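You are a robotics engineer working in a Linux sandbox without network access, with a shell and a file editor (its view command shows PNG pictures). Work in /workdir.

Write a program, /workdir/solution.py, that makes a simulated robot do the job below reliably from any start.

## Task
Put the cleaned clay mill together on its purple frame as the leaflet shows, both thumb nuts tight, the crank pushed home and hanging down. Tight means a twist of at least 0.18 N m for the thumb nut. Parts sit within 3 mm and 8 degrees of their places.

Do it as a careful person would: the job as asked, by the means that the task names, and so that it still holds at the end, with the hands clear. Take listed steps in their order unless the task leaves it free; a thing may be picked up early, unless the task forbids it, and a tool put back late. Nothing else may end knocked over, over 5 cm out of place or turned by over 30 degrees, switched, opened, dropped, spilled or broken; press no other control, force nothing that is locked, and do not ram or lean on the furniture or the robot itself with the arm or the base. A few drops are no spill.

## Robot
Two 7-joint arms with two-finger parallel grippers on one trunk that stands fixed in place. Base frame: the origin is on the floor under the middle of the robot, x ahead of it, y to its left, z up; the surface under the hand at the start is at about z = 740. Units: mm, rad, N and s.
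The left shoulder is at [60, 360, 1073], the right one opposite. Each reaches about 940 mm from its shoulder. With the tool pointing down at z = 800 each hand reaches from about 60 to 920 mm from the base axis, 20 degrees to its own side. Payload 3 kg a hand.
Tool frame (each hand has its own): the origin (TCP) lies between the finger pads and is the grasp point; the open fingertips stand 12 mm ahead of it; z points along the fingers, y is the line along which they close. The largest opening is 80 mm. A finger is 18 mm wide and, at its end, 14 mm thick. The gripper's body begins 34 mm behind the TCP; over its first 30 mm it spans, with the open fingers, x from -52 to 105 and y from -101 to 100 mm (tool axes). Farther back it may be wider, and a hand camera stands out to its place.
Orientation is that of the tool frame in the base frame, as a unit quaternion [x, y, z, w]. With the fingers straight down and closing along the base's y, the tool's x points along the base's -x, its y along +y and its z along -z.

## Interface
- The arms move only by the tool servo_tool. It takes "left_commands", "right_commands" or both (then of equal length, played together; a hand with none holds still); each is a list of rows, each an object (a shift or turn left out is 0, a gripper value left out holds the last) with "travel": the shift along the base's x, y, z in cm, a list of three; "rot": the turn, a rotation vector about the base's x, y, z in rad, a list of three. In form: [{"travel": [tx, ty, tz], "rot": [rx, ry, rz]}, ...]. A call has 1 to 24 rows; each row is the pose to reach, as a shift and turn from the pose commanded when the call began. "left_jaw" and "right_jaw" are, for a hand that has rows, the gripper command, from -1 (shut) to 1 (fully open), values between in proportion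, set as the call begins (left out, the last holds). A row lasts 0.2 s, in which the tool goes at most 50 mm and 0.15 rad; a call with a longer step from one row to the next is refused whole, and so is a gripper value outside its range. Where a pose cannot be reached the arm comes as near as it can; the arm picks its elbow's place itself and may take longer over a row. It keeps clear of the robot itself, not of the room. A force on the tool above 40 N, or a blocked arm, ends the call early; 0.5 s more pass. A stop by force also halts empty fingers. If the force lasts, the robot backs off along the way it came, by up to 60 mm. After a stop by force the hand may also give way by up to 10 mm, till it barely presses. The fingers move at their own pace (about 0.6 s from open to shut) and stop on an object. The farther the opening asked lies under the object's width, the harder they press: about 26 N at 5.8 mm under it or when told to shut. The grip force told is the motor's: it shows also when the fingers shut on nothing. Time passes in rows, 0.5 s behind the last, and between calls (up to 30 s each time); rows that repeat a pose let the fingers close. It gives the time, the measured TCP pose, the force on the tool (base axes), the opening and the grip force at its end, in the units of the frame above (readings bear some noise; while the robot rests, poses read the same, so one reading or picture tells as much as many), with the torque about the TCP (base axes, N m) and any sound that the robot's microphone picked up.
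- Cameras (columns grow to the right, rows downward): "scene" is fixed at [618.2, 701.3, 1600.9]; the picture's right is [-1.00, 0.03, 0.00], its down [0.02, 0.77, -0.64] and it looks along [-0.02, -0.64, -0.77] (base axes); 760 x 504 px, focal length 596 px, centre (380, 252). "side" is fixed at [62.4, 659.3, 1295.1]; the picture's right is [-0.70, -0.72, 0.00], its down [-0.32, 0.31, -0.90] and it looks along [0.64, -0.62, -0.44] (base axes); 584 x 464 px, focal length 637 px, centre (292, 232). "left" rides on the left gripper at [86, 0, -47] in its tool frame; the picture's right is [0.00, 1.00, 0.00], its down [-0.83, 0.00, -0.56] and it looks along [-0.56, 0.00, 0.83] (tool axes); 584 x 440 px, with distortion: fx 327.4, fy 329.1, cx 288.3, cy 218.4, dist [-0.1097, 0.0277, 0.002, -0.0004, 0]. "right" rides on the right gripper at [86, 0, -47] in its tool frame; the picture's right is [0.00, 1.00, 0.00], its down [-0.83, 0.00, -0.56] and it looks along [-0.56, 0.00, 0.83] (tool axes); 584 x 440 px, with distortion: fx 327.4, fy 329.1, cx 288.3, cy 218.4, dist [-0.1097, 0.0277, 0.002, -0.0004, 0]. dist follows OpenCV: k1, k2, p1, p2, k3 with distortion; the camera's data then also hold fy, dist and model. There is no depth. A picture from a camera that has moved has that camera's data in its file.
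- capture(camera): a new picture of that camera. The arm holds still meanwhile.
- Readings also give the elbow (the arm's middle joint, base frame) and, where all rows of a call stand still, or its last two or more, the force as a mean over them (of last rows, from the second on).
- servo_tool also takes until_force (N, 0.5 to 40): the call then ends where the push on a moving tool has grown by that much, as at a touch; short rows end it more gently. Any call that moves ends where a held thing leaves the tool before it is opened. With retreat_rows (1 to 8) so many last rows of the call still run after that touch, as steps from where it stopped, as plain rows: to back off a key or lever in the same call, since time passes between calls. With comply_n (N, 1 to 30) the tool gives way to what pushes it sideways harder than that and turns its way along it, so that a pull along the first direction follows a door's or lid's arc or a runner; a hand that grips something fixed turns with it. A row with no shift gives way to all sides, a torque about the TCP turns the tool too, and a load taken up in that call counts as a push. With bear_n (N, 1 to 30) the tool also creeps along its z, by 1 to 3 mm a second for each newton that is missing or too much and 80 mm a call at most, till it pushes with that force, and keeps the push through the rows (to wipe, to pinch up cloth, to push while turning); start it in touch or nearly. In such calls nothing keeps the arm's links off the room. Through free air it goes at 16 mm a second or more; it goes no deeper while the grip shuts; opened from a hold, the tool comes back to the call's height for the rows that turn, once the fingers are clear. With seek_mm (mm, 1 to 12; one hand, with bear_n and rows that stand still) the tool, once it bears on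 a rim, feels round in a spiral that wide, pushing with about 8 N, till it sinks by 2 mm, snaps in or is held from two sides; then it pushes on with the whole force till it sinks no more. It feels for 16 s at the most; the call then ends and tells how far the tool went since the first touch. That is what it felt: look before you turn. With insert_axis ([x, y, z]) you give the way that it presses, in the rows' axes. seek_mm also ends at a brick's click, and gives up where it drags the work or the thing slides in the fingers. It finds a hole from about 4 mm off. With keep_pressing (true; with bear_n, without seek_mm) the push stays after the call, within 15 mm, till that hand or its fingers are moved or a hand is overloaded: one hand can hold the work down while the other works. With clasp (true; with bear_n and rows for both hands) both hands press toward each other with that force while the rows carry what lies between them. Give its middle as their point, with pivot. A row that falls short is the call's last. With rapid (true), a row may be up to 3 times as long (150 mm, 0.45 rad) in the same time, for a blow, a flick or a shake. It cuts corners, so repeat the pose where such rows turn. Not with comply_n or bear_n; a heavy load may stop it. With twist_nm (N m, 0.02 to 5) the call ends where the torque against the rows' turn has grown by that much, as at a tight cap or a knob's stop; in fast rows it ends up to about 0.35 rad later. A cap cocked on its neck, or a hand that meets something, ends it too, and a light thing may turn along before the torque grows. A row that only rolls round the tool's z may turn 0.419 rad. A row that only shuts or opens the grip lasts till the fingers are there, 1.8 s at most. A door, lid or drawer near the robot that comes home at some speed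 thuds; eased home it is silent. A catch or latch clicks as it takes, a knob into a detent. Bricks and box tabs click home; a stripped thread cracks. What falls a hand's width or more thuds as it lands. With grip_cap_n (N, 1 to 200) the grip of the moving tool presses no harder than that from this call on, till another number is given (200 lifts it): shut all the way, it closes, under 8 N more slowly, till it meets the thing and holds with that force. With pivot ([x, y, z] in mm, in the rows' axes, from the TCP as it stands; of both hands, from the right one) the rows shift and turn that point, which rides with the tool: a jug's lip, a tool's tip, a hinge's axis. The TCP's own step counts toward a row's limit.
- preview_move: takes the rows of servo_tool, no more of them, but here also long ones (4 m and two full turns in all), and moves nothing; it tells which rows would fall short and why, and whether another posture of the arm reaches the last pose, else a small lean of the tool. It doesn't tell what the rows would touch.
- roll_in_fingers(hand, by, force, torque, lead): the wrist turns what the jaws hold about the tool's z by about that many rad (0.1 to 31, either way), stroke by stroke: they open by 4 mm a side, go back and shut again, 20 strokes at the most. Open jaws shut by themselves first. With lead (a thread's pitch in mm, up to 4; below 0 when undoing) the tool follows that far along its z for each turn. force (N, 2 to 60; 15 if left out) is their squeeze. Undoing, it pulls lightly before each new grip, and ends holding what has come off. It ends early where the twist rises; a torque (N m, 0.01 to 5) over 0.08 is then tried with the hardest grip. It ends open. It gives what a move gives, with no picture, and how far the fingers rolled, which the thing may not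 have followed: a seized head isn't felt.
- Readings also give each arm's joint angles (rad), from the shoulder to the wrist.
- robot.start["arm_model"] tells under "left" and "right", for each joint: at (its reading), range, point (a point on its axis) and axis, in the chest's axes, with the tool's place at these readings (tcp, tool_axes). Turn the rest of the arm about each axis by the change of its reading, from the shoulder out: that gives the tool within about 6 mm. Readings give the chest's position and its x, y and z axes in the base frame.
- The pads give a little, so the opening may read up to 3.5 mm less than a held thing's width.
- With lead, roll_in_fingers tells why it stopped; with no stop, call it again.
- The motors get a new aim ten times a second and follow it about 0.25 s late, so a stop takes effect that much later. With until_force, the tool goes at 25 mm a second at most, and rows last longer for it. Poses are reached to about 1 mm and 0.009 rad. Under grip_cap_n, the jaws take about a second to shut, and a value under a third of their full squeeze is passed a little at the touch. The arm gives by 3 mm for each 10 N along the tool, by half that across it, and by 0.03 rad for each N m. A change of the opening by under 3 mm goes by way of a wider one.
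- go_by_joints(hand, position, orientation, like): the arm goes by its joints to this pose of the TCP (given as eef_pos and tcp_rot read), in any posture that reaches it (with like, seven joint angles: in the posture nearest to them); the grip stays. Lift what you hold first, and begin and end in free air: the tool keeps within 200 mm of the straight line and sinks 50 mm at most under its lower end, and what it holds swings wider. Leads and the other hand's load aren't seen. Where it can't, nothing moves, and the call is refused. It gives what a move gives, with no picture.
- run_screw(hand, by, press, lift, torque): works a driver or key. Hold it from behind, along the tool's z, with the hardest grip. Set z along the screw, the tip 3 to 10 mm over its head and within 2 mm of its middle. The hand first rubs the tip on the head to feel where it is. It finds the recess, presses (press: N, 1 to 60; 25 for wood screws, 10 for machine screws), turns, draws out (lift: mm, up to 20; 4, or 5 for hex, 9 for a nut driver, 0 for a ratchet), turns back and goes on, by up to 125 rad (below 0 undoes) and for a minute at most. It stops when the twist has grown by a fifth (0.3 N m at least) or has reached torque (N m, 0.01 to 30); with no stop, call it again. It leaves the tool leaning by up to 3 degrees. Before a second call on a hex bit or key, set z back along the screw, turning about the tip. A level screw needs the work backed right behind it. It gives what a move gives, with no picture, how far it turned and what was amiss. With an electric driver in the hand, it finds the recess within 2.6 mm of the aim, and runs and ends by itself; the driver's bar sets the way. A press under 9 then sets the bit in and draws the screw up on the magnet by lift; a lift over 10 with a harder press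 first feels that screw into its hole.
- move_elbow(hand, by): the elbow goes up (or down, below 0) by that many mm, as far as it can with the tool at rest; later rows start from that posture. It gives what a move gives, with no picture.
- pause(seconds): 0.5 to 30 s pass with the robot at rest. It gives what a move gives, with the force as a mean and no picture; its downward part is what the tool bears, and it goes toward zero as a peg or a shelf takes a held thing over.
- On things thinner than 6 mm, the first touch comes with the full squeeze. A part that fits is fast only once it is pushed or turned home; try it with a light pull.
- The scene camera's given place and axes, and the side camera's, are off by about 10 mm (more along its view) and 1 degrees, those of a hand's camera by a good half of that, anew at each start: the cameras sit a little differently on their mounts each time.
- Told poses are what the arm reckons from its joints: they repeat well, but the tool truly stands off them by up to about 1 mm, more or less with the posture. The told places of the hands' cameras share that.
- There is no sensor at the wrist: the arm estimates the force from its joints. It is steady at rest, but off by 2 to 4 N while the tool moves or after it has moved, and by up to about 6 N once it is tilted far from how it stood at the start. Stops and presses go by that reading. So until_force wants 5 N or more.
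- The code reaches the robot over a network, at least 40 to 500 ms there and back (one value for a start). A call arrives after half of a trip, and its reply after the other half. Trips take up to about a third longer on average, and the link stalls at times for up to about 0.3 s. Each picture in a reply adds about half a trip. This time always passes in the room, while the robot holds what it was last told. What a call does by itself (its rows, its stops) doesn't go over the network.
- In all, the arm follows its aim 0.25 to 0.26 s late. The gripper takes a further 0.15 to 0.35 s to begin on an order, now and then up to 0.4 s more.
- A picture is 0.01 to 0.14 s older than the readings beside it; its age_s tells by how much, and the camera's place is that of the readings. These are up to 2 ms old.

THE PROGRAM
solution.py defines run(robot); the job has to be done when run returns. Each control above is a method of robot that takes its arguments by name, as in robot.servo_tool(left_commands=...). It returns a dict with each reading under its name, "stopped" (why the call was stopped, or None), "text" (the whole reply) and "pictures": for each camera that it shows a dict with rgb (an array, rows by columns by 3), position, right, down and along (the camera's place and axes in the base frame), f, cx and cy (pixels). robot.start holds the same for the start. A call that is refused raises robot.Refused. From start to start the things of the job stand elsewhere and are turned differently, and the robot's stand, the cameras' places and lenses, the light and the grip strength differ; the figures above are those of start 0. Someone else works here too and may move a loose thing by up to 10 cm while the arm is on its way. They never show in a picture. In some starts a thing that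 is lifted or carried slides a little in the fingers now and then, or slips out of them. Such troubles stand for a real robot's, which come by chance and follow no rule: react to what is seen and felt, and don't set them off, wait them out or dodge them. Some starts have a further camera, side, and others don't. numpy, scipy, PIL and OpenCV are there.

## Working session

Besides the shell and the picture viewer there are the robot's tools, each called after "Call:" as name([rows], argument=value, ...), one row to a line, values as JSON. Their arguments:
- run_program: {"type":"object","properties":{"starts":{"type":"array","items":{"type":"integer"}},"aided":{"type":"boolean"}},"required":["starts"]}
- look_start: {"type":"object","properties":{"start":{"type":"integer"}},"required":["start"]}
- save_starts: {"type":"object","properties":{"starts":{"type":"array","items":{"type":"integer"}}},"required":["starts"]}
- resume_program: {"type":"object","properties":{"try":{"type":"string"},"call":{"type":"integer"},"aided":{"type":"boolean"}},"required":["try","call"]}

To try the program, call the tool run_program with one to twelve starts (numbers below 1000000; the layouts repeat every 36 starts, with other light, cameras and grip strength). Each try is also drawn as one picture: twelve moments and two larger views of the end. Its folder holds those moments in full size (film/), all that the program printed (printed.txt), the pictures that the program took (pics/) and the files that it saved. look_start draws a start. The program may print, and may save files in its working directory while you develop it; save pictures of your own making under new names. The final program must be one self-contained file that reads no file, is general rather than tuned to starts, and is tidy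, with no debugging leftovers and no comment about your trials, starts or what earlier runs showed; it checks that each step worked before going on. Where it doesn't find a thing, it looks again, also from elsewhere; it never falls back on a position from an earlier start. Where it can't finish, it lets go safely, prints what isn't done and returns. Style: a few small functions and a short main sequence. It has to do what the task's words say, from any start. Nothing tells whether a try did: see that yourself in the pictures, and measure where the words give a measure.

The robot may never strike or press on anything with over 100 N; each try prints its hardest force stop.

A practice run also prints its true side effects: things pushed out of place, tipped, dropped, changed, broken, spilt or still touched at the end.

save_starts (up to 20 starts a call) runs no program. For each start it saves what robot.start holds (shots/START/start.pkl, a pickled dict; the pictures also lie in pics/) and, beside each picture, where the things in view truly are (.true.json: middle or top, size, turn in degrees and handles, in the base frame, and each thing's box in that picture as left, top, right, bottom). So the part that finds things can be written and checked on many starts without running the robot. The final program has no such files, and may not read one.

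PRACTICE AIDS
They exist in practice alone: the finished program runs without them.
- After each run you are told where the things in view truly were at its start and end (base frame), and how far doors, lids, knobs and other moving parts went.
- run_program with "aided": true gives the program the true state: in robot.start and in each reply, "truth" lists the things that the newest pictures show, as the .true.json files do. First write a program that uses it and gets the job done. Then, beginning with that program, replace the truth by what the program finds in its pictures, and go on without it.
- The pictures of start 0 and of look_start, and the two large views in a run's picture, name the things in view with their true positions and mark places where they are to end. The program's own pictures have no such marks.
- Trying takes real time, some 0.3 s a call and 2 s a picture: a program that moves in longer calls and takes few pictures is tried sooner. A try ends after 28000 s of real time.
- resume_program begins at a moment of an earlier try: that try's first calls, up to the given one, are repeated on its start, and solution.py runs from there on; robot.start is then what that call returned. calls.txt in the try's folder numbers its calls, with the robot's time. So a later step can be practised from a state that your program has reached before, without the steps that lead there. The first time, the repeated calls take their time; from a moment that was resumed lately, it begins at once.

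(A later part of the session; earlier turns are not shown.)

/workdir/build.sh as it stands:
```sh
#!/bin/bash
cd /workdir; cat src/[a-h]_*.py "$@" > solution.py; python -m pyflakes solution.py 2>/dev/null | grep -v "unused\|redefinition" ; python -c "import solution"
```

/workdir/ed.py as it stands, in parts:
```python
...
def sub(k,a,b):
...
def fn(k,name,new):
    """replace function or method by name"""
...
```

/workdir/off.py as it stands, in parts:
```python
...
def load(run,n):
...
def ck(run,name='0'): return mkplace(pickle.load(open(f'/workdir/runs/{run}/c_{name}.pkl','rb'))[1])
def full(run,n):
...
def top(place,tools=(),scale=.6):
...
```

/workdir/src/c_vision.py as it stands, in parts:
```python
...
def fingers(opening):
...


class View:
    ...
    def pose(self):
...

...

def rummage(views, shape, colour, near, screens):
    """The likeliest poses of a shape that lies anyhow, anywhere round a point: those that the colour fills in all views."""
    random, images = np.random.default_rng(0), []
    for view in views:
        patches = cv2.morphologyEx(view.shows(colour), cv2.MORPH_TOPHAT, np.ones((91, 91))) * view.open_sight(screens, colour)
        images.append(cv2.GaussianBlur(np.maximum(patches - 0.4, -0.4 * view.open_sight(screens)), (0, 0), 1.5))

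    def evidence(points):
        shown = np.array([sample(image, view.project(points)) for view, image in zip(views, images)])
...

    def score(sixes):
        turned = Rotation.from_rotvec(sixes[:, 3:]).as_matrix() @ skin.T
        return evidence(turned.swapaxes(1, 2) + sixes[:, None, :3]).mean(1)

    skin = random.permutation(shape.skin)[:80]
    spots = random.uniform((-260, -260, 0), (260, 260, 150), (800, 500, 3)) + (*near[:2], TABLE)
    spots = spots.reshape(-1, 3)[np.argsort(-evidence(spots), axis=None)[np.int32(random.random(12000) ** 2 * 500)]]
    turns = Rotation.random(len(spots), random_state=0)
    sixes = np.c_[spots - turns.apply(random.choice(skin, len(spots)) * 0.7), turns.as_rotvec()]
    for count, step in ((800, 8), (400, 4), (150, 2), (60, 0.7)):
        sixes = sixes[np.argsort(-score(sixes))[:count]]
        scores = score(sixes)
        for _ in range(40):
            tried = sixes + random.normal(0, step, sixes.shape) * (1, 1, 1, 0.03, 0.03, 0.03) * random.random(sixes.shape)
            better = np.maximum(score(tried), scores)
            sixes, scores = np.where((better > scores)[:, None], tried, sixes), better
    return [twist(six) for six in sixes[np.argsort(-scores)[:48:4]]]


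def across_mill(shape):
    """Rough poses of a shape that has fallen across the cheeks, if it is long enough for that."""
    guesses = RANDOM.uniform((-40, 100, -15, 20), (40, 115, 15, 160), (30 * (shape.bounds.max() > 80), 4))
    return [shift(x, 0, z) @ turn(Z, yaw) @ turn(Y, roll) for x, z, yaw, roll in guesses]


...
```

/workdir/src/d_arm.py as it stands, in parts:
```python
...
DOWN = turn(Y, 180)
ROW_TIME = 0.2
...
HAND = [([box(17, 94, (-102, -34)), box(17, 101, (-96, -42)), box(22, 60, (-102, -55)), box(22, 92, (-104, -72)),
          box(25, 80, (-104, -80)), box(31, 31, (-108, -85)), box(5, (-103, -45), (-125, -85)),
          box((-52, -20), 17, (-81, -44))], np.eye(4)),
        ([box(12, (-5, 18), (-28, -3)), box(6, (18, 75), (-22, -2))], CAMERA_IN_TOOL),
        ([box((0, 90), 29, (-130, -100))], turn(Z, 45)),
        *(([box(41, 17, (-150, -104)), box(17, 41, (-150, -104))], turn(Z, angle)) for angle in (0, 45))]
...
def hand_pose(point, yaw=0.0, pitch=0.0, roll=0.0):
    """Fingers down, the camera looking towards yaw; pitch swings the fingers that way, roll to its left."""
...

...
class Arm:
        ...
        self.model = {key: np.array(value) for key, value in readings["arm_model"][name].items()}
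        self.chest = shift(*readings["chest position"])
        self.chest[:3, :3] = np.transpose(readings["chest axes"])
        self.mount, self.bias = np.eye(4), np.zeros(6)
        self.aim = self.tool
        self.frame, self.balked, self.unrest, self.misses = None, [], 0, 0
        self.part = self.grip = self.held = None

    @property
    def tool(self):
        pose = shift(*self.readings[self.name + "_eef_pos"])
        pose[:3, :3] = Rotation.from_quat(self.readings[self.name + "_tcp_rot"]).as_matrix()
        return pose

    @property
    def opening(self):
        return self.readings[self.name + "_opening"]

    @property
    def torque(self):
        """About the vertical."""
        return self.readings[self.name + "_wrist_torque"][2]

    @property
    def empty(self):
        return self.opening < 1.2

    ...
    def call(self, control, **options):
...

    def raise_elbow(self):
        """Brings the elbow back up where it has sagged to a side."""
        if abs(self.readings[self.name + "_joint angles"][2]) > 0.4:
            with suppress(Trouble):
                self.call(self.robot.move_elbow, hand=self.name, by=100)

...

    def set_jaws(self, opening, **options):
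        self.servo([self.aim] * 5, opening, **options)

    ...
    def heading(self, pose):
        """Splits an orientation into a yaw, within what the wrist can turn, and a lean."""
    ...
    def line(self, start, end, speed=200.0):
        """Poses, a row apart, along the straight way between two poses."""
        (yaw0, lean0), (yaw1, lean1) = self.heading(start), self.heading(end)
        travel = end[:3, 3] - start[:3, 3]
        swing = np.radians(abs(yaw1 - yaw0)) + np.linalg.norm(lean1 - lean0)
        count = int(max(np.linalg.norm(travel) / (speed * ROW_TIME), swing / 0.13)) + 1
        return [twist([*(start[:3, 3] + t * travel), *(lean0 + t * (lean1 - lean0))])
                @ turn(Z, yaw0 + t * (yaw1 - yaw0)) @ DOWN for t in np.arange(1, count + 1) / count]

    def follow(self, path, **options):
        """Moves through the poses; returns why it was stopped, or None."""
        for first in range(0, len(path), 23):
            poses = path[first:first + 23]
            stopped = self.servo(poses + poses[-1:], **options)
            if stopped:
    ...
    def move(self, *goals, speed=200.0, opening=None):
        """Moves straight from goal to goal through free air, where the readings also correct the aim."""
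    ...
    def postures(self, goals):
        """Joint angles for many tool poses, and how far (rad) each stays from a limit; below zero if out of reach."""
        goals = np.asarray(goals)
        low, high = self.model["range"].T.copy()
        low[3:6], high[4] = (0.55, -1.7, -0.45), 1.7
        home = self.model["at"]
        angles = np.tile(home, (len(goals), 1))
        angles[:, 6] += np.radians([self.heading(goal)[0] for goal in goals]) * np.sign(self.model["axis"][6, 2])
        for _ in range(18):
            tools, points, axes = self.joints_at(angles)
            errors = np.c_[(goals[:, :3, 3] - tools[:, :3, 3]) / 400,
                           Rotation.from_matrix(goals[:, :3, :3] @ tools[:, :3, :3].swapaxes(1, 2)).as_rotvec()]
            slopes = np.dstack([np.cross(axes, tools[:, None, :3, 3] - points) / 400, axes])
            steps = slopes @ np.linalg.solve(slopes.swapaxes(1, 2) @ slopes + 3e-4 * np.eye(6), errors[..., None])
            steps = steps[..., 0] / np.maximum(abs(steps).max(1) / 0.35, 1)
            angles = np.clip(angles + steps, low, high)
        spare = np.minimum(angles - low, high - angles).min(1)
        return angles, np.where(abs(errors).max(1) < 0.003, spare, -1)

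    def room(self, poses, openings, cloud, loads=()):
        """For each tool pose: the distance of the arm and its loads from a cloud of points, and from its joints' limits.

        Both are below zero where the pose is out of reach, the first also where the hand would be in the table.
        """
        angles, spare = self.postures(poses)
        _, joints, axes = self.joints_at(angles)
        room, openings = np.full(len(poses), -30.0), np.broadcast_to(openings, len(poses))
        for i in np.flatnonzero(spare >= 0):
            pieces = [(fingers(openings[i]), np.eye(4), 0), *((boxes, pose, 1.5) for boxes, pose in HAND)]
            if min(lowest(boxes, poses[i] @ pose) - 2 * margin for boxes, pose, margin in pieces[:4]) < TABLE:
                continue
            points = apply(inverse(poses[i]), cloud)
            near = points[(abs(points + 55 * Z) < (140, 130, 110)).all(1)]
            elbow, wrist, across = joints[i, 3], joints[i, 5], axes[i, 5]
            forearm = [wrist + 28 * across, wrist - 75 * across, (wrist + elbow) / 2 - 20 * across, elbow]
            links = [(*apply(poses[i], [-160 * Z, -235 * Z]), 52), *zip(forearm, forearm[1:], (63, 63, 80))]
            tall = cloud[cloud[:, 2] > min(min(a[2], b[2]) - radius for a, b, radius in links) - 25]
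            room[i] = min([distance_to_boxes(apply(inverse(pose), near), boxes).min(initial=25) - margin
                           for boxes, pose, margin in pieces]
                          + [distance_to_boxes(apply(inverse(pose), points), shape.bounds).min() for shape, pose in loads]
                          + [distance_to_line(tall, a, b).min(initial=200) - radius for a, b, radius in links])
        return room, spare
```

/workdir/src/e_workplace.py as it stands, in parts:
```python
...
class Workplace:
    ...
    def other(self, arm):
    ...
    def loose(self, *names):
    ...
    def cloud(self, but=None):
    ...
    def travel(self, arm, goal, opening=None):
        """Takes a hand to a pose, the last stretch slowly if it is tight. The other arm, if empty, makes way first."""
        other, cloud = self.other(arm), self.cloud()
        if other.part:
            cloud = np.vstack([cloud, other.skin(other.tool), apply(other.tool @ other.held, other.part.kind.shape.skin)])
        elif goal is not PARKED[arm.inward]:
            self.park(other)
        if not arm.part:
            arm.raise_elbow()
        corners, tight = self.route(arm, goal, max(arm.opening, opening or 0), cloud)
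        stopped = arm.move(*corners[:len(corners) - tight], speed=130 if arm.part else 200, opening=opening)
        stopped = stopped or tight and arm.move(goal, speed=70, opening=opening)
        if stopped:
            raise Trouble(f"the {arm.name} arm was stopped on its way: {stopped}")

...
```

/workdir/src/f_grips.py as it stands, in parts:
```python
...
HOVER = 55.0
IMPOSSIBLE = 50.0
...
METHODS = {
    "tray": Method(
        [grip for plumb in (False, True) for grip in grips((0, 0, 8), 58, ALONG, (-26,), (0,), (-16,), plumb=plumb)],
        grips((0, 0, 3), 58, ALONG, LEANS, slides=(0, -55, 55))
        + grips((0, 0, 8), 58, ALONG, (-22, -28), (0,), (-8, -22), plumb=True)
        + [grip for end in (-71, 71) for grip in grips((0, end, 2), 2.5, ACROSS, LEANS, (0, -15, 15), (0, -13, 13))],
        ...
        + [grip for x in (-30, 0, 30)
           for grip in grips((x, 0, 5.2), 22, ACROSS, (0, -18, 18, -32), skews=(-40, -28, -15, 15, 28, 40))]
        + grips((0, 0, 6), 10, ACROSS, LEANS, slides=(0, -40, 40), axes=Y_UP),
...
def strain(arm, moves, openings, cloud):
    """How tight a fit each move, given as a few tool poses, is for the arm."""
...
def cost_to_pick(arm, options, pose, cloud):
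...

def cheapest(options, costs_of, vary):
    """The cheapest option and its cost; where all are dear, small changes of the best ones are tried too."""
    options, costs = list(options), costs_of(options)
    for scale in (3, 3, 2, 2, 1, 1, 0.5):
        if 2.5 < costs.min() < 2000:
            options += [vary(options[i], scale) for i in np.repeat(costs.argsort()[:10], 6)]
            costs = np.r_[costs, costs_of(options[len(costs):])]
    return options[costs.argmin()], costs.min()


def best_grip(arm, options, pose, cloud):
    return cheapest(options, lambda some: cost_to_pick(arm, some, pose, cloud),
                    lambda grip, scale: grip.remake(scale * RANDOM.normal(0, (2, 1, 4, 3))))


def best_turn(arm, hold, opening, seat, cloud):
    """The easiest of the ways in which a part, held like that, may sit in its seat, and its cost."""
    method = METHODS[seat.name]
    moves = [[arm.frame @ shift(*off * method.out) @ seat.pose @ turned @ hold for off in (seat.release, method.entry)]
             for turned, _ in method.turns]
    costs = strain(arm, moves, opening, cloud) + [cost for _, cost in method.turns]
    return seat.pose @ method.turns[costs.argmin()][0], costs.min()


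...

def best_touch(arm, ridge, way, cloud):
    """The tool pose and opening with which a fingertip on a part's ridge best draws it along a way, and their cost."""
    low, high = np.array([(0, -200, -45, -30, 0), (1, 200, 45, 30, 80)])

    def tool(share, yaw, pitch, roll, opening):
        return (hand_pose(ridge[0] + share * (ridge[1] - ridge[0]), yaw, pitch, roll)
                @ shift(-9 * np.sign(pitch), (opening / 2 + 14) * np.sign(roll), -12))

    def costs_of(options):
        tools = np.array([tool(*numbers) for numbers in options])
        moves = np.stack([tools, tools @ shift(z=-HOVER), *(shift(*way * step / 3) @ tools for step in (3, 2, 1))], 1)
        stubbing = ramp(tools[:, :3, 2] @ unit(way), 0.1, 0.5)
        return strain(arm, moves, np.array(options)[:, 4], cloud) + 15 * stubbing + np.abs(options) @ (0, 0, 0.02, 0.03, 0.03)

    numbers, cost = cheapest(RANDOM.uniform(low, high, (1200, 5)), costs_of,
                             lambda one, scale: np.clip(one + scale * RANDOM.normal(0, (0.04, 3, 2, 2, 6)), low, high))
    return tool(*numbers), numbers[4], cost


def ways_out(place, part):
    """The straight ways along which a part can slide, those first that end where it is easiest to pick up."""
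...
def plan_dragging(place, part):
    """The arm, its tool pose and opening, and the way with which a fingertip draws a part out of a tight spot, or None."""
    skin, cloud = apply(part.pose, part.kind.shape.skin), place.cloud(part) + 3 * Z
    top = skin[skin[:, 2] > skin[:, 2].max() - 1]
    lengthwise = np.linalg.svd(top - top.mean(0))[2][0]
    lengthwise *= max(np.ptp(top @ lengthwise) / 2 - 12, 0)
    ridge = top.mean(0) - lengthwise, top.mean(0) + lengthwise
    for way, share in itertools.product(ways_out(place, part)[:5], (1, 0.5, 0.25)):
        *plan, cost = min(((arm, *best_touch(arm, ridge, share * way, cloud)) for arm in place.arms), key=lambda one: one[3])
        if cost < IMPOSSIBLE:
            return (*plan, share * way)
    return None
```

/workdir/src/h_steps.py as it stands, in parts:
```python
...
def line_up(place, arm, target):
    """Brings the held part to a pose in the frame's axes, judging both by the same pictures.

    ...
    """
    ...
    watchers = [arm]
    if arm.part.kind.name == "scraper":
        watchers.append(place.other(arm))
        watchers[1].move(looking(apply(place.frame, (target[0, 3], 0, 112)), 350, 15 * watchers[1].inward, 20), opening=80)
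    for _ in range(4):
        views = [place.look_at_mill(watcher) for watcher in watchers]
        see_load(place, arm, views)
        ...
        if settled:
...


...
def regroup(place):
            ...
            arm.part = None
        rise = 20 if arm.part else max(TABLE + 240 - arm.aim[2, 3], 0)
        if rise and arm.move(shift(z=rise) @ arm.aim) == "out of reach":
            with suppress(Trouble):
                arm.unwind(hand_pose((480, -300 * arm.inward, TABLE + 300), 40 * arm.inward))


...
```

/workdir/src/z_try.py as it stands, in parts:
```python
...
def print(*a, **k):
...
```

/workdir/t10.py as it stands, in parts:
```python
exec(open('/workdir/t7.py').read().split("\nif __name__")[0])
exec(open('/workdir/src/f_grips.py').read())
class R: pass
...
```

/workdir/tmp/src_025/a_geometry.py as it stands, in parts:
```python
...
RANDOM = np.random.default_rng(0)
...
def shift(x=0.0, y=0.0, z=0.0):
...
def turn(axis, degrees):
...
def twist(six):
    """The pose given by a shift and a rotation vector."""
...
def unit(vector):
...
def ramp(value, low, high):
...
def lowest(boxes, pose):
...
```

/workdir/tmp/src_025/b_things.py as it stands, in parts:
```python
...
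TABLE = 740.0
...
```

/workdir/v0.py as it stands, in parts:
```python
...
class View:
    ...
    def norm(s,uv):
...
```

```bash
cd /workdir && cp -r src tmp/src_027 && python - <<'E'
from ed import *
s=open('src/d_arm.py').read()
a=s.index("    def raise_elbow(self):"); b=s.index("    def set_jaws(")
s=s[:a]+'''    def rise(self, most=np.inf):
        """Lifts the hand towards a height that clears everything; returns why it was stopped, or None."""
        goal = shift(z=np.clip(TABLE + 240 - self.aim[2, 3], 0, most)) @ self.aim
        return self.move(goal) and self.move(goal)

    def unwind(self):
        """Goes by the joints into the arm's usual posture, high above its own side of the table."""
        stand = hand_pose((590, -380 * self.inward, TABLE + 340), 40 * self.inward)
        if not self.rise():
            self.move(stand)
        with suppress(Trouble):
            self.call(self.robot.go_by_joints, hand=self.name, like=self.postures([stand])[0][0].tolist(),
                      position=stand[:3, 3].tolist(), orientation=Rotation.from_matrix(stand[:3, :3]).as_quat().tolist())

    def straighten(self):
        """Restores the usual posture, in which the arm knows best where its hand is."""
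        if self.contorted:
            self.unwind()
        elif abs(self.angles[2]) > 0.4:
            with suppress(Trouble):
                self.call(self.robot.move_elbow, hand=self.name, by=100)

'''+s[b:]
open('src/d_arm.py','w').write(s)
sub('d','''    @property
    def opening(self):''','''    @property
    def angles(self):
        return self.readings[self.name + "_joint angles"]

    @property
    def contorted(self):
        """Whether the shoulder or the wrist has flipped over."""
        return abs(self.angles[2]) > 1.2 or abs(self.angles[4]) > 2

    @property
    def opening(self):''')
sub('d','''        """Poses, a row apart, along the straight way between two poses."""
        (yaw0, lean0), (yaw1, lean1) = self.heading(start), self.heading(end)
        travel = end[:3, 3] - start[:3, 3]
        swing = np.radians(abs(yaw1 - yaw0)) + np.linalg.norm(lean1 - lean0)
        count = int(max(np.linalg.norm(travel) / (speed * ROW_TIME), swing / 0.13)) + 1
        return [twist([*(start[:3, 3] + t * travel), *(lean0 + t * (lean1 - lean0))])
                @ turn(Z, yaw0 + t * (yaw1 - yaw0)) @ DOWN for t in np.arange(1, count + 1) / count]
''','''        """Poses, a row apart, along the straight way between two poses.

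        From one strong lean to another the hand goes by way of upright, which keeps the wrist from flipping over.
        """
        (yaw0, lean0), (yaw1, lean1) = self.heading(start), self.heading(end)
        travel = end[:3, 3] - start[:3, 3]
        halfway = (lean0 + lean1) / 2 * (np.linalg.norm([lean0, lean1, (lean1 - lean0) / 1.5], axis=1).min() < 0.35)
        leans = np.array([lean0, lean1]) - halfway
        swing = np.radians(abs(yaw1 - yaw0)) + 2 * np.linalg.norm(leans, axis=1).max()
        count = int(max(np.linalg.norm(travel) / (speed * ROW_TIME), swing / 0.13)) + 1
        return [twist([*(start[:3, 3] + t * travel), *(halfway + abs(2 * t - 1) * leans[round(t)])])
                @ turn(Z, yaw0 + t * (yaw1 - yaw0)) @ DOWN for t in np.arange(1, count + 1) / count]
''')
sub('e',"arm.raise_elbow()","arm.straighten()")
sub('h','''        rise = 20 if arm.part else max(TABLE + 240 - arm.aim[2, 3], 0)
        if rise and arm.move(shift(z=rise) @ arm.aim) == "out of reach":
            with suppress(Trouble):
                arm.unwind(hand_pose((480, -300 * arm.inward, TABLE + 300), 40 * arm.inward))
''','''        if arm.rise(20 if arm.part else np.inf) == "out of reach" or arm.contorted:
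            arm.unwind()
''')
sub('h','''        watchers.append(place.other(arm))
''','''        watchers.append(place.other(arm))
        watchers[1].straighten()
''')
E
./build.sh; cat > tmp/d252.py <<'E'
from off import *
import time
place,arm,v,t=full('027_start252',204)
part=place.loose('cover')[0]; part.pose=shift(960.3,-155.6,745)@turn(Z,-46.45)
t0=time.time(); W=ways_out(place,part); print([w[:2].round().tolist() for w in W],time.time()-t0)
for a in place.arms: print(best_grip(a,METHODS['cover'].fetching,part.pose,place.cloud())[1])
for i in range(3):
    t0=time.time(); p=plan_dragging(place,part); print(p and (p[0].name,p[0].heading(p[1]),p[2],p[3]),time.time()-t0)
im=top(place,[(p[0],p[1])] if p else [],.9); v=load('027_start252',204)[2]
cv2.imwrite('tmp/a.png',np.hstack([im[:440,300:950],v.rgb])[...,::-1])
E
python - < tmp/d252.py; ./lg.sh 027_start252 289 296 170
```

```text
[[-126.0, -34.0], [-113.0, -65.0], [-92.0, -92.0], [-65.0, -113.0], [-130.0, 0.0], [-97.0, 26.0], [29.0, 8.0], [28.0, -28.0], [30.0, 52.0], [-42.0, 42.0], [0.0, 40.0], [-0.0, -130.0], [10.0, 39.0], [35.0, -20.0], [30.0, -52.0], [34.0, -126.0], [29.0, -8.0], [-16.0, 58.0], [-34.0, -126.0], [-40.0, 69.0], [-61.0, 35.0], [30.0, -0.0], [28.0, 28.0], [35.0, 20.0]] 3.485687494277954
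5919.626198197414
5919.418785032612
None 15.176687479019165
None 15.479837656021118
None 15.762110948562622
#289 t732 r 24r [185.3 42.7 -144.8] {jaw: 1.0} -> [819.2 -197.4 880.4] o 80.0 0.1
#290 t735 r 10r [72.5 16.7 -56.6] {jaw: 1.0} -> [892.0 -181.0 824.5] o 80.0 0.0
#291 t736 r 3r [-0.1 0. -20.1] {jaw: 1.0} -> [891.1 -180.7 804.6] o 80.0 0.1
#292 t741 r 20r [38.4 -2. -41.5] {uf: 8.0} -> [930.6 -182.4 765.3] F [0.1 2.4 5.7] o 80.0 0.1
#293 t745 r 15r [-46. -46. 0.] {uf: 16} -> [884.8 -227.7 765.2] F [2.6 4.3 6.2] o 80.0 0.1
#294 t747 r 6r [-38.3 2. 39.4] -> [845.3 -227.3 802.6] o 80.0 0.0
===== lost294 call 294 cpu 240
#295 t752 r 24r [-69. 1.7 198.] {jaw: 1.0} -> [776.6 -225.4 1000.1] o 80.0 0.0
#296 t754 r 5r [-12. 0.3 34.4] {jaw: 1.0} -> [764.2 -224.8 1034.5] o 80.0 0.0
```

View /workdir/tmp/a.png

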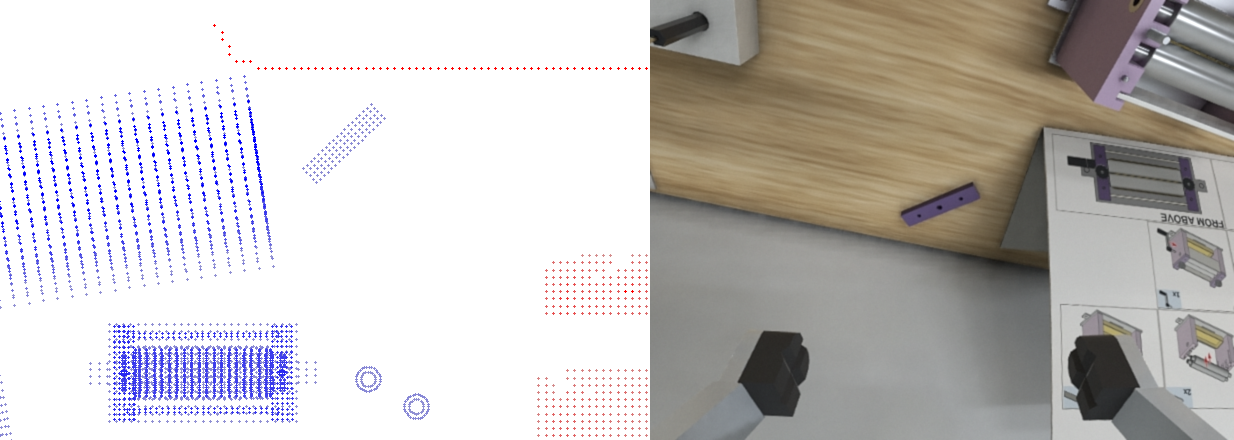

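```bash
cd /workdir && python - <<'E'
from ed import *
sub('d','''        """Joint angles for many tool poses, and how far (rad) each stays from a limit; below zero if out of reach."""''',
'''        """Joint angles for many tool poses, and how far each stays from a limit (rad) or, below zero, falls short (m)."""''')
sub('d','''        spare = np.minimum(angles - low, high - angles).min(1)
        return angles, np.where(abs(errors).max(1) < 0.003, spare, -1)''','''        spare, short = np.minimum(angles - low, high - angles).min(1), 0.4 * abs(errors).max(1)
        return angles, np.where(short < 0.0012, spare, -np.minimum(short, 1))''')
sub('d','''        for i in np.flatnonzero(spare >= 0):
            pieces = [(fingers(openings[i]), np.eye(4), 0), *((boxes, pose, 1.5) for boxes, pose in HAND)]
            if min(lowest(boxes, poses[i] @ pose) - 2 * margin for boxes, pose, margin in pieces[:4]) < TABLE:
                continue
''','''        for i in np.flatnonzero(spare > -0.03):
            pieces = [(fingers(openings[i]), np.eye(4), 0), *((boxes, pose, 1.5) for boxes, pose in HAND)]
            if min(lowest(boxes, poses[i] @ pose) - 2 * margin for boxes, pose, margin in pieces[:4]) < TABLE:
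                continue
''')
sub('d','''        return room, spare
''','''        return np.where(spare < 0, np.maximum(np.minimum(room, 0) + 300 * spare - 14, -30), room), spare
''')
sub('f','(0, -18, 18, -32), skews','(0, -18, 18, -32, -46), skews')
E
./build.sh; python - < tmp/d252.py
```

```text
[[-113.0, -65.0], [-126.0, -34.0], [-92.0, -92.0], [-65.0, -113.0], [-34.0, -126.0], [-130.0, 0.0], [-97.0, 26.0], [-0.0, -130.0], [-61.0, 35.0], [-42.0, 42.0], [34.0, -126.0], [-16.0, 58.0], [-40.0, 69.0], [0.0, 40.0], [30.0, -52.0], [28.0, -28.0], [10.0, 39.0], [29.0, -8.0], [35.0, -20.0], [30.0, -0.0], [29.0, 8.0], [28.0, 28.0], [35.0, 20.0], [30.0, 52.0]] 3.832165241241455
5489.075700723593
5481.398434587628
('right', (np.float64(178.5458165288146), array([-0. , -0.8,  0. ])), np.float64(80.0), array([ -33.6, -125.6,    0. ])) 21.431463479995728
None 19.947797298431396
('right', (np.float64(178.71890492048965), array([-0.1, -0.8,  0. ])), np.float64(80.0), array([ -33.6, -125.6,    0. ])) 22.000420808792114
```

```bash
cd /workdir && python - <<'E'
from ed import *
sub('f','(0, -200, -45, -30, 0), (1, 200, 45, 30, 80)','(0, -200, -55, -30, 0), (1, 200, 45, 30, 80)')
E
./build.sh; python - < tmp/d252.py | tail -3; cat tmp/drags.py; ./lg.sh 027_start259 62 130 140 | grep -E "FIND|uf: 16"
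```

```text
('right', (np.float64(181.23751156022877), array([-0.1, -0.9,  0. ])), np.float64(80.0), array([-62.8, -16.8,   0. ])) 8.920731782913208
('right', (np.float64(176.60017340168628), array([-0.1, -0.9,  0. ])), np.float64(80.0), array([-56.3, -32.5,   0. ])) 8.736633062362671
('right', (np.float64(180.51460078016032), array([-0. , -0.8,  0. ])), np.float64(78.74905943241238), array([-91.9, -91.9,   0. ])) 11.100210666656494
from off import *
import re
for R in runs(os.environ.get('PAT','026*')):
    J=tools(R); L=open(f'runs/{R}/log.txt').read().split('\n'); last=None; pend=None; k=0; arm=ck(R).arms[0]
    for i,l in enumerate(L):
        if l.startswith('FIND') and 'None' not in l:
            kind=l.split()[1]; p=np.array(l.split('[')[-1].strip(']').split(),float)
            if pend and k<int(os.environ.get('MAX',9)): print(R[9:],kind[:3],pend,'->',p[:3].round()); k+=1
            pend=None
        if "'until_force': 16}" in l and not pend:
            n=int(l.split()[0][1:]); m=re.search(r"r (\[.*?\]).*-> (\[.*?\]) F (\[.*?\]).* o (\S+)",l); h=arm.heading(J[n])
            pend=f"#{n} from {J[n-1][:3,3].round()} way {np.array(m[1].strip('[]').split(),float).round()[:2]} went {(J[n]-J[n-1])[:2,3].round()} Fz{m[3].split()[-1][:-1]} o{float(m[4]):.0f} lean{np.degrees(np.linalg.norm(h[1])):.0f}"
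#68 t218 r 4r [-5. 8.7 -1.1] {uf: 16} -> [864.9 -27.0 780.5] F [0.5 -3.1 6.2] o 60.6 0.0
FIND cover [72 74] rating 1.05 [851.06 -27.54 744.99 -0. -0. -76.66]
#80 t286 l 5r [-3.2 12.1 -0.] {uf: 16} -> [848.4 25.4 767.6] F [0.2 -2.6 4.5] o 0.0 19.1
FIND cover [85 87] rating 1.06 [850.46 -22.85 744.99 0. -0. -76.75]
#94 t361 l 4r [-2.6 9.7 -0.3] {uf: 16} -> [849.1 23.5 768.1] F [1.5 -3.5 5.8] o 0.0 18.4
FIND cover [99 102] rating 1.07 [848.69 -15.78 744.99 0. -0. -76.82]
#109 t429 l 9r [0. -32.5 0.3] {uf: 16} -> [852.6 -1.9 771.0] o 11.9 0.0
FIND cover [113 116] rating 1.07 [852. -44.44 745. -0. -0. -74.27]
#122 t496 r 4r [-2.6 9.7 -0.3] {uf: 16} -> [854.0 -23.2 767.6] o 0.0 19.2 {stopped: " 3 (right hand): touch
```

```bash
cd /workdir && PAT='02[2-7]*start151' python - < tmp/drags.py;  PAT='025*' python - < tmp/drags.py; PAT='027*' python - < tmp/drags.py; cat > tmp/d259.py <<'E'
from off import *
import time
ims=[]
for r in ('027_start259','025_start187'):
    place=ck(r,'1')
    part=min(place.loose('cover'),key=lambda p:abs(p.pose[1,3]+37))
    cloud=place.cloud(part); options=METHODS['cover'].fetching[::4]
    W=ways_out(place,part); print([(w[:2].round().tolist(),round(min(cost_to_pick(a,options,shift(*.85*w)@part.pose,cloud).min() for a in place.arms),1)) for w in W])
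    for a in place.arms: print([round(best_grip(a,METHODS['cover'].fetching,part.pose,place.cloud())[1],1) for _ in range(3)])
    print(place.fixed[0][1][:3,3],place.fixed[0][1][:3,1],place.fixed[0][1][:3,0])
    ims.append(top(place,[],1.5)[100:750,400:1300])
cv2.imwrite('tmp/a.png',np.hstack(ims)[...,::-1])
E
python - < tmp/d259.py
```

```text
186 cov #71 from [ 803. -110.  766.] way [  28. -106.] went [ 10. -43.] Fz4.5 o0 lean11 -> [ 806. -116.  745.]
186 cov #118 from [ 815. -162.  765.] way [-23. -87.] went [-23. -85.] Fz6.1 o43 lean16 -> [ 784. -200.  745.]
187 cov #71 from [ 873. -116.  764.] way [  0. -65.] went [ -1. -64.] Fz4.7 o54 lean18 -> [859. -91. 745.]
213 rol #130 from [629. -46. 781.] way [-77. -21.] went [-78. -20.] Fz-1.0 o6 lean23 -> [621.  -5. 752.]
213 rol #147 from [622.  -9. 780.] way [-58.  16.] went [-59.  16.] Fz0.5 o6 lean19 -> [612.  -2. 752.]
252 cov #293 from [ 931. -182.  765.] way [-46. -46.] went [-46. -45.] Fz6.2 o80 lean44 -> [ 918. -189.  745.]
259 cov #68 from [869. -36. 780.] way [-5.  9.] went [-4.  9.] Fz6.2 o61 lean34 -> [851. -28. 745.]
259 cov #80 from [851.  13. 768.] way [-3. 12.] went [-3. 12.] Fz4.5 o0 lean27 -> [850. -23. 745.]
259 cov #94 from [852.  15. 768.] way [-3. 10.] went [-3.  9.] Fz5.8 o0 lean28 -> [849. -16. 745.]
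259 cov #109 from [854.  29. 771.] way [  0. -32.] went [ -1. -31.] Fz3.8 o12 lean28 -> [852. -44. 745.]
259 cov #122 from [855. -25. 768.] way [-3. 10.] went [-1.  2.] Fz3.8 o0 lean27 -> [853. -41. 745.]
259 cov #278 from [ 873. -132.  764.] way [  0. -32.] went [ -0. -32.] Fz6.3 o80 lean18 -> [855. -67. 745.]
259 cov #294 from [ 871. -100.  769.] way [   0. -110.] went [   0. -110.] Fz8.3 o0 lean35 -> [ 858. -188.  745.]
275 scr #163 from [587.  32. 799.] way [-50. -50.] went [-51. -49.] Fz0.8 o1 lean5 -> [596.  -5. 742.]
275 scr #183 from [599. -37. 759.] way [   0. -110.] went [   1. -109.] Fz5.0 o2 lean17 -> [ 595. -134.  742.]
[([-0.0, -130.0], np.float64(5.8)), ([0.0, 130.0], np.float64(58.8)), ([-18.0, -68.0], np.float64(61.4)), ([-20.0, 35.0], np.float64(225.0)), ([-18.0, 68.0], np.float64(407.4)), ([-15.0, -26.0], np.float64(889.1)), ([34.0, -126.0], np.float64(5477.1)), ([21.0, -21.0], np.float64(5477.3)), ([18.0, 68.0], np.float64(5477.5)), ([15.0, 26.0], np.float64(5477.9)), ([30.0, -52.0], np.float64(5479.0))]
[np.float64(109.9), np.float64(110.6), np.float64(109.2)]
[np.float64(323.9), np.float64(322.9), np.float64(326.9)]
[900.5 138.7 745.8] [0. 1. 0.] [ 0.5 -0.   0.9]
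[([-0.0, -130.0], np.float64(5.8)), ([0.0, 130.0], np.float64(60.3)), ([-18.0, -68.0], np.float64(60.9)), ([-15.0, 26.0], np.float64(125.6)), ([-18.0, 68.0], np.float64(391.2)), ([-15.0, -26.0], np.float64(446.0)), ([34.0, -126.0], np.float64(555.9)), ([13.0, 48.0], np.float64(5477.1)), ([25.0, -43.0], np.float64(5478.4))]
[np.float64(90.5), np.float64(93.8), np.float64(90.6)]
[np.float64(5477.0), np.float64(5477.0), np.float64(5477.0)]
[898.5 140.3 745.8] [ 0.  1. -0.] [ 0.5 -0.   0.9]
```

View /workdir/tmp/a.png

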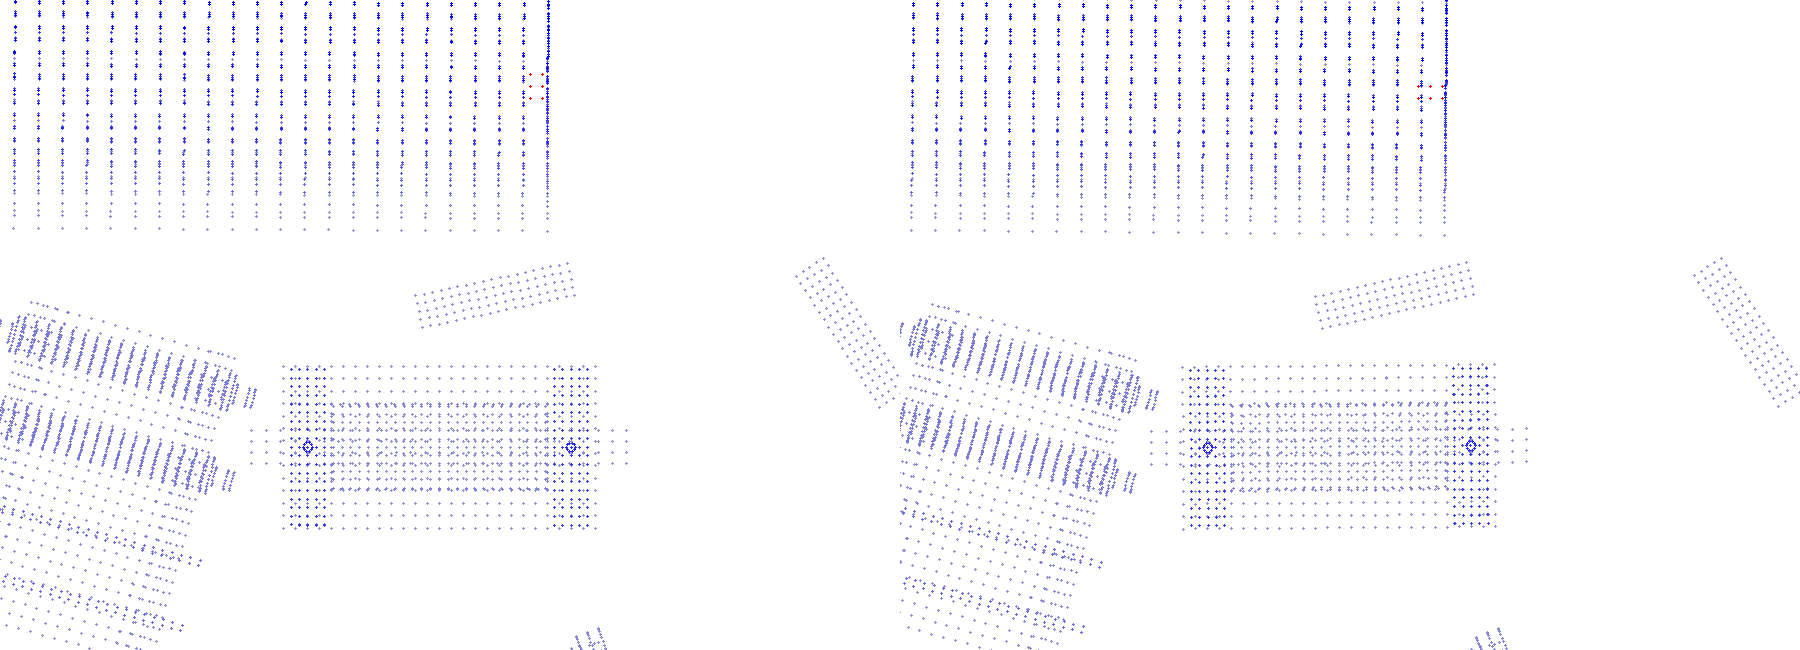

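```bash
cd /workdir && cat > tmp/d259b.py <<'E'
from off import *
import time, solution
def cases():
    for r,c,y in (('027_start259','1',-37),('025_start187','1',-37),('027_start259','6',-41),('025_start186','1',-100)):
        place=ck(r,c); yield r+c,place,min(place.loose('cover'),key=lambda p:abs(p.pose[1,3]-y)+abs(p.pose[0,3]-830))
    place=full('027_start252',204)[0]; part=place.loose('cover')[0]; part.pose=shift(960.3,-155.6,745)@turn(Z,-46.45); yield '252',place,part
for name,place,part in cases():
    out=[]; t0=time.process_time()
    for i in range(5):
        p=plan_dragging(place,part); out.append(p and (p[0].name[0],p[3][:2].round().tolist(),round(float(p[0].room([p[1]],p[2],place.cloud(part))[0][0]),1)))
    print(name,out,'%.0f s each'%((time.process_time()-t0)/5),flush=True)
E
python - < tmp/d259b.py
```

```text
027_start2591 [('l', [-5.0, 9.0], 5.1), ('r', [-9.0, -34.0], 4.9), ('l', [-5.0, 9.0], 2.1), ('r', [-0.0, -32.0], 4.3), ('l', [-5.0, 9.0], 0.6)] 62 s each
025_start1871 [('r', [-0.0, -65.0], 3.4), ('r', [-18.0, -68.0], 1.4), ('r', [-4.0, 6.0], 2.3), ('r', [-5.0, -17.0], 4.3), ('l', [-4.0, 6.0], 1.4)] 49 s each
Still running in the background as job /tmp/bash_jobs.1000/27efd193b14c (pid 9436).
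```

```bash
kill -- -$(cat /tmp/bash_jobs.1000/27efd193b14c/pid); cd /workdir && python - <<'E'
from ed import *
sub('c','''def rummage(''','''def descend(rows, costs_of, steps, stages, limits=(-np.inf, np.inf)):
    """Improves many rows of numbers side by side, by trial and error. Returns the best ones, sorted, and their costs.

    A stage tells how many rows are kept, how large the steps are and how many are tried.
    """
    random, costs = np.random.default_rng(0), costs_of(rows)
    for count, scale, tries in stages:
        rows, costs = rows[costs.argsort()[:count]], np.sort(costs)[:count]
        for _ in range(tries):
            tried = np.clip(rows + random.normal(0, scale, rows.shape) * steps * random.random(rows.shape), *limits)
            better = np.minimum(costs_of(tried), costs)
            rows, costs = np.where((better < costs)[:, None], tried, rows), better
    return rows[costs.argsort()], np.sort(costs)


def rummage(''')
s=open('src/c_vision.py').read()
a=s.index("    for count, step in ((800, 8)"); b=s.index("def across_mill")
s=s[:a]+'''    sixes, _ = descend(sixes, doubt, (1, 1, 1, 0.03, 0.03, 0.03), ((800, 8, 40), (400, 4, 40), (150, 2, 40), (60, 0.7, 40)))
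    return [twist(six) for six in sixes[:48:4]]


'''+s[b:]
s=s.replace("    def score(sixes):","    def doubt(sixes):").replace("        return evidence(turned.swapaxes","        return -evidence(turned.swapaxes")
open('src/c_vision.py','w').write(s)
fn('f','best_touch','''def best_touch(arm, ridge, way, cloud):
    """How a fingertip on a part's ridge best draws it along a way: the tool pose, the opening, how far, and the cost."""
    limits = np.array([(0, -200, -55, -30, 0, 0.2), (1, 200, 45, 30, 80, 1)])

    def tool(spot, yaw, pitch, roll, opening):
        return (hand_pose(ridge[0] + spot * (ridge[1] - ridge[0]), yaw, pitch, roll)
                @ shift(-9 * np.sign(pitch), (opening / 2 + 14) * np.sign(roll), -12))

    def costs_of(rows):
        tools = np.array([tool(*row[:5]) for row in rows])
        moves = [[touch, touch @ shift(z=-HOVER), *(shift(*way * share * step / 3) @ touch for step in (3, 2, 1))]
                 for touch, share in zip(tools, rows[:, 5])]
        stubbing = ramp(tools[:, :3, 2] @ unit(way), 0.1, 0.5)
        return strain(arm, moves, rows[:, 4], cloud) + 15 * stubbing + abs(rows) @ (0, 0, 0.02, 0.03, 0.03, -12) + 12

    rows = limits[0] + np.ptp(limits, axis=0) * RANDOM.beta((0.4, 1, 1, 1, 0.4, 0.3), (0.4, 1, 1, 1, 0.4, 1), (2000, 6))
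    rows, costs = descend(rows, costs_of, (0.06, 5, 3, 3, 10, 0.1), ((80, 3, 8), (25, 2, 12), (8, 1, 16)), limits)
    return tool(*rows[0, :5]), rows[0, 4], rows[0, 5] * way, costs[0]
''')
sub('f','''    for way, share in itertools.product(ways_out(place, part)[:5], (1, 0.5, 0.25)):
        *plan, cost = min(((arm, *best_touch(arm, ridge, share * way, cloud)) for arm in place.arms), key=lambda one: one[3])
        if cost < IMPOSSIBLE:
            return (*plan, share * way)''','''    for way in ways_out(place, part)[:5]:
        *plan, cost = min(((arm, *best_touch(arm, ridge, way, cloud)) for arm in place.arms), key=lambda one: one[-1])
        if cost < IMPOSSIBLE:
            return plan''')
s=open('src/f_grips.py').read()
a=s.index("def cheapest("); b=s.index("def best_turn")
s=s[:a]+'''def best_grip(arm, options, pose, cloud):
    """The easiest of some grips and its cost; where all are hard, small changes of the best ones are tried too."""
    options, costs = list(options), cost_to_pick(arm, options, pose, cloud)
    for scale in (3, 3, 2, 2, 1, 1, 0.5):
        if 2.5 < costs.min() < 2000:
            options += [options[i].remake(scale * RANDOM.normal(0, (2, 1, 4, 3))) for i in np.repeat(costs.argsort()[:10], 6)]
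            costs = np.r_[costs, cost_to_pick(arm, options[len(costs):], pose, cloud)]
    return options[costs.argmin()], costs.min()


'''+s[b:]
open('src/f_grips.py','w').write(s)
E
./build.sh; timeout 560 python - < tmp/d259b.py
```

```text
027_start2591 [('r', [-0.0, -109.0], 4.6), ('r', [-4.0, 7.0], 6.5), ('r', [-0.0, -130.0], 1.8), ('r', [-0.0, -70.0], 3.0), ('r', [-0.0, -66.0], 3.3)] 20 s each
025_start1871 [('r', [-0.0, -100.0], 6.0), ('r', [-0.0, -62.0], 1.9), ('r', [-10.0, -37.0], 4.8), ('r', [-0.0, -117.0], 3.6), ('r', [-4.0, -16.0], 1.5)] 23 s each
027_start2596 [('r', [-0.0, -65.0], 2.3), ('r', [-0.0, -81.0], 4.4), ('r', [-0.0, -70.0], 2.8), ('r', [-0.0, -67.0], 4.1), ('r', [-0.0, -42.0], 3.6)] 14 s each
025_start1861 [('r', [-23.0, -87.0], 20.5), ('r', [-23.0, -87.0], 17.0), ('r', [-23.0, -87.0], 13.8), ('r', [-23.0, -87.0], 13.2), ('r', [-23.0, -86.0], 17.0)] 31 s each
252 [('r', [-102.0, -59.0], 5.5), ('r', [-113.0, -65.0], 1.3), ('r', [-126.0, -34.0], 4.4), ('r', [-87.0, -87.0], 6.6), ('r', [-65.0, -37.0], 6.6)] 12 s each
```

```bash
cd /workdir && python - <<'E'
from ed import *
sub('f','0.03, 0.03, -12) + 12','0.03, 0.03, -5) + 5')
sub('f','''    for way in ways_out(place, part)[:5]:
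''','''    ways = ways_out(place, part)
    for way in 2 * ways[:1] + ways[:4]:
''')
E
./build.sh; cat tmp/cases.py | head -40; (PAT='02[5-7]*' timeout 3000 python - < tmp/cases.py > tmp/cases.out 2>&1 &) ; sleep 5; ./build.sh src/y_debug.py src/z_try.py
```

```text
from cases import *
import sys,time,os
from multiprocessing import Pool
def one(run):
    out=[]
    for run,call,place,part,views,t in cases(run):
        if len(views)<2: continue
        t0=time.time(); r=place.find(part,views,True)
        e=np.linalg.norm(middle(part)-t['centre']) if part.pose is not None else -1
        out.append(f"{run[1:3]}/{run[9:]}#{call} {part.kind.name[:3]} t{t['tilt']} z{t['centre'][2]-740:.0f} r{r:.2f} e{e:.0f}"+(' !!!' if not 0<=e<5 else ''))
    return out
with Pool(os.cpu_count()) as p: print('; '.join(sum(p.map(one,runs(os.environ.get('PAT','01[6-9]_*')),1),[])))
```

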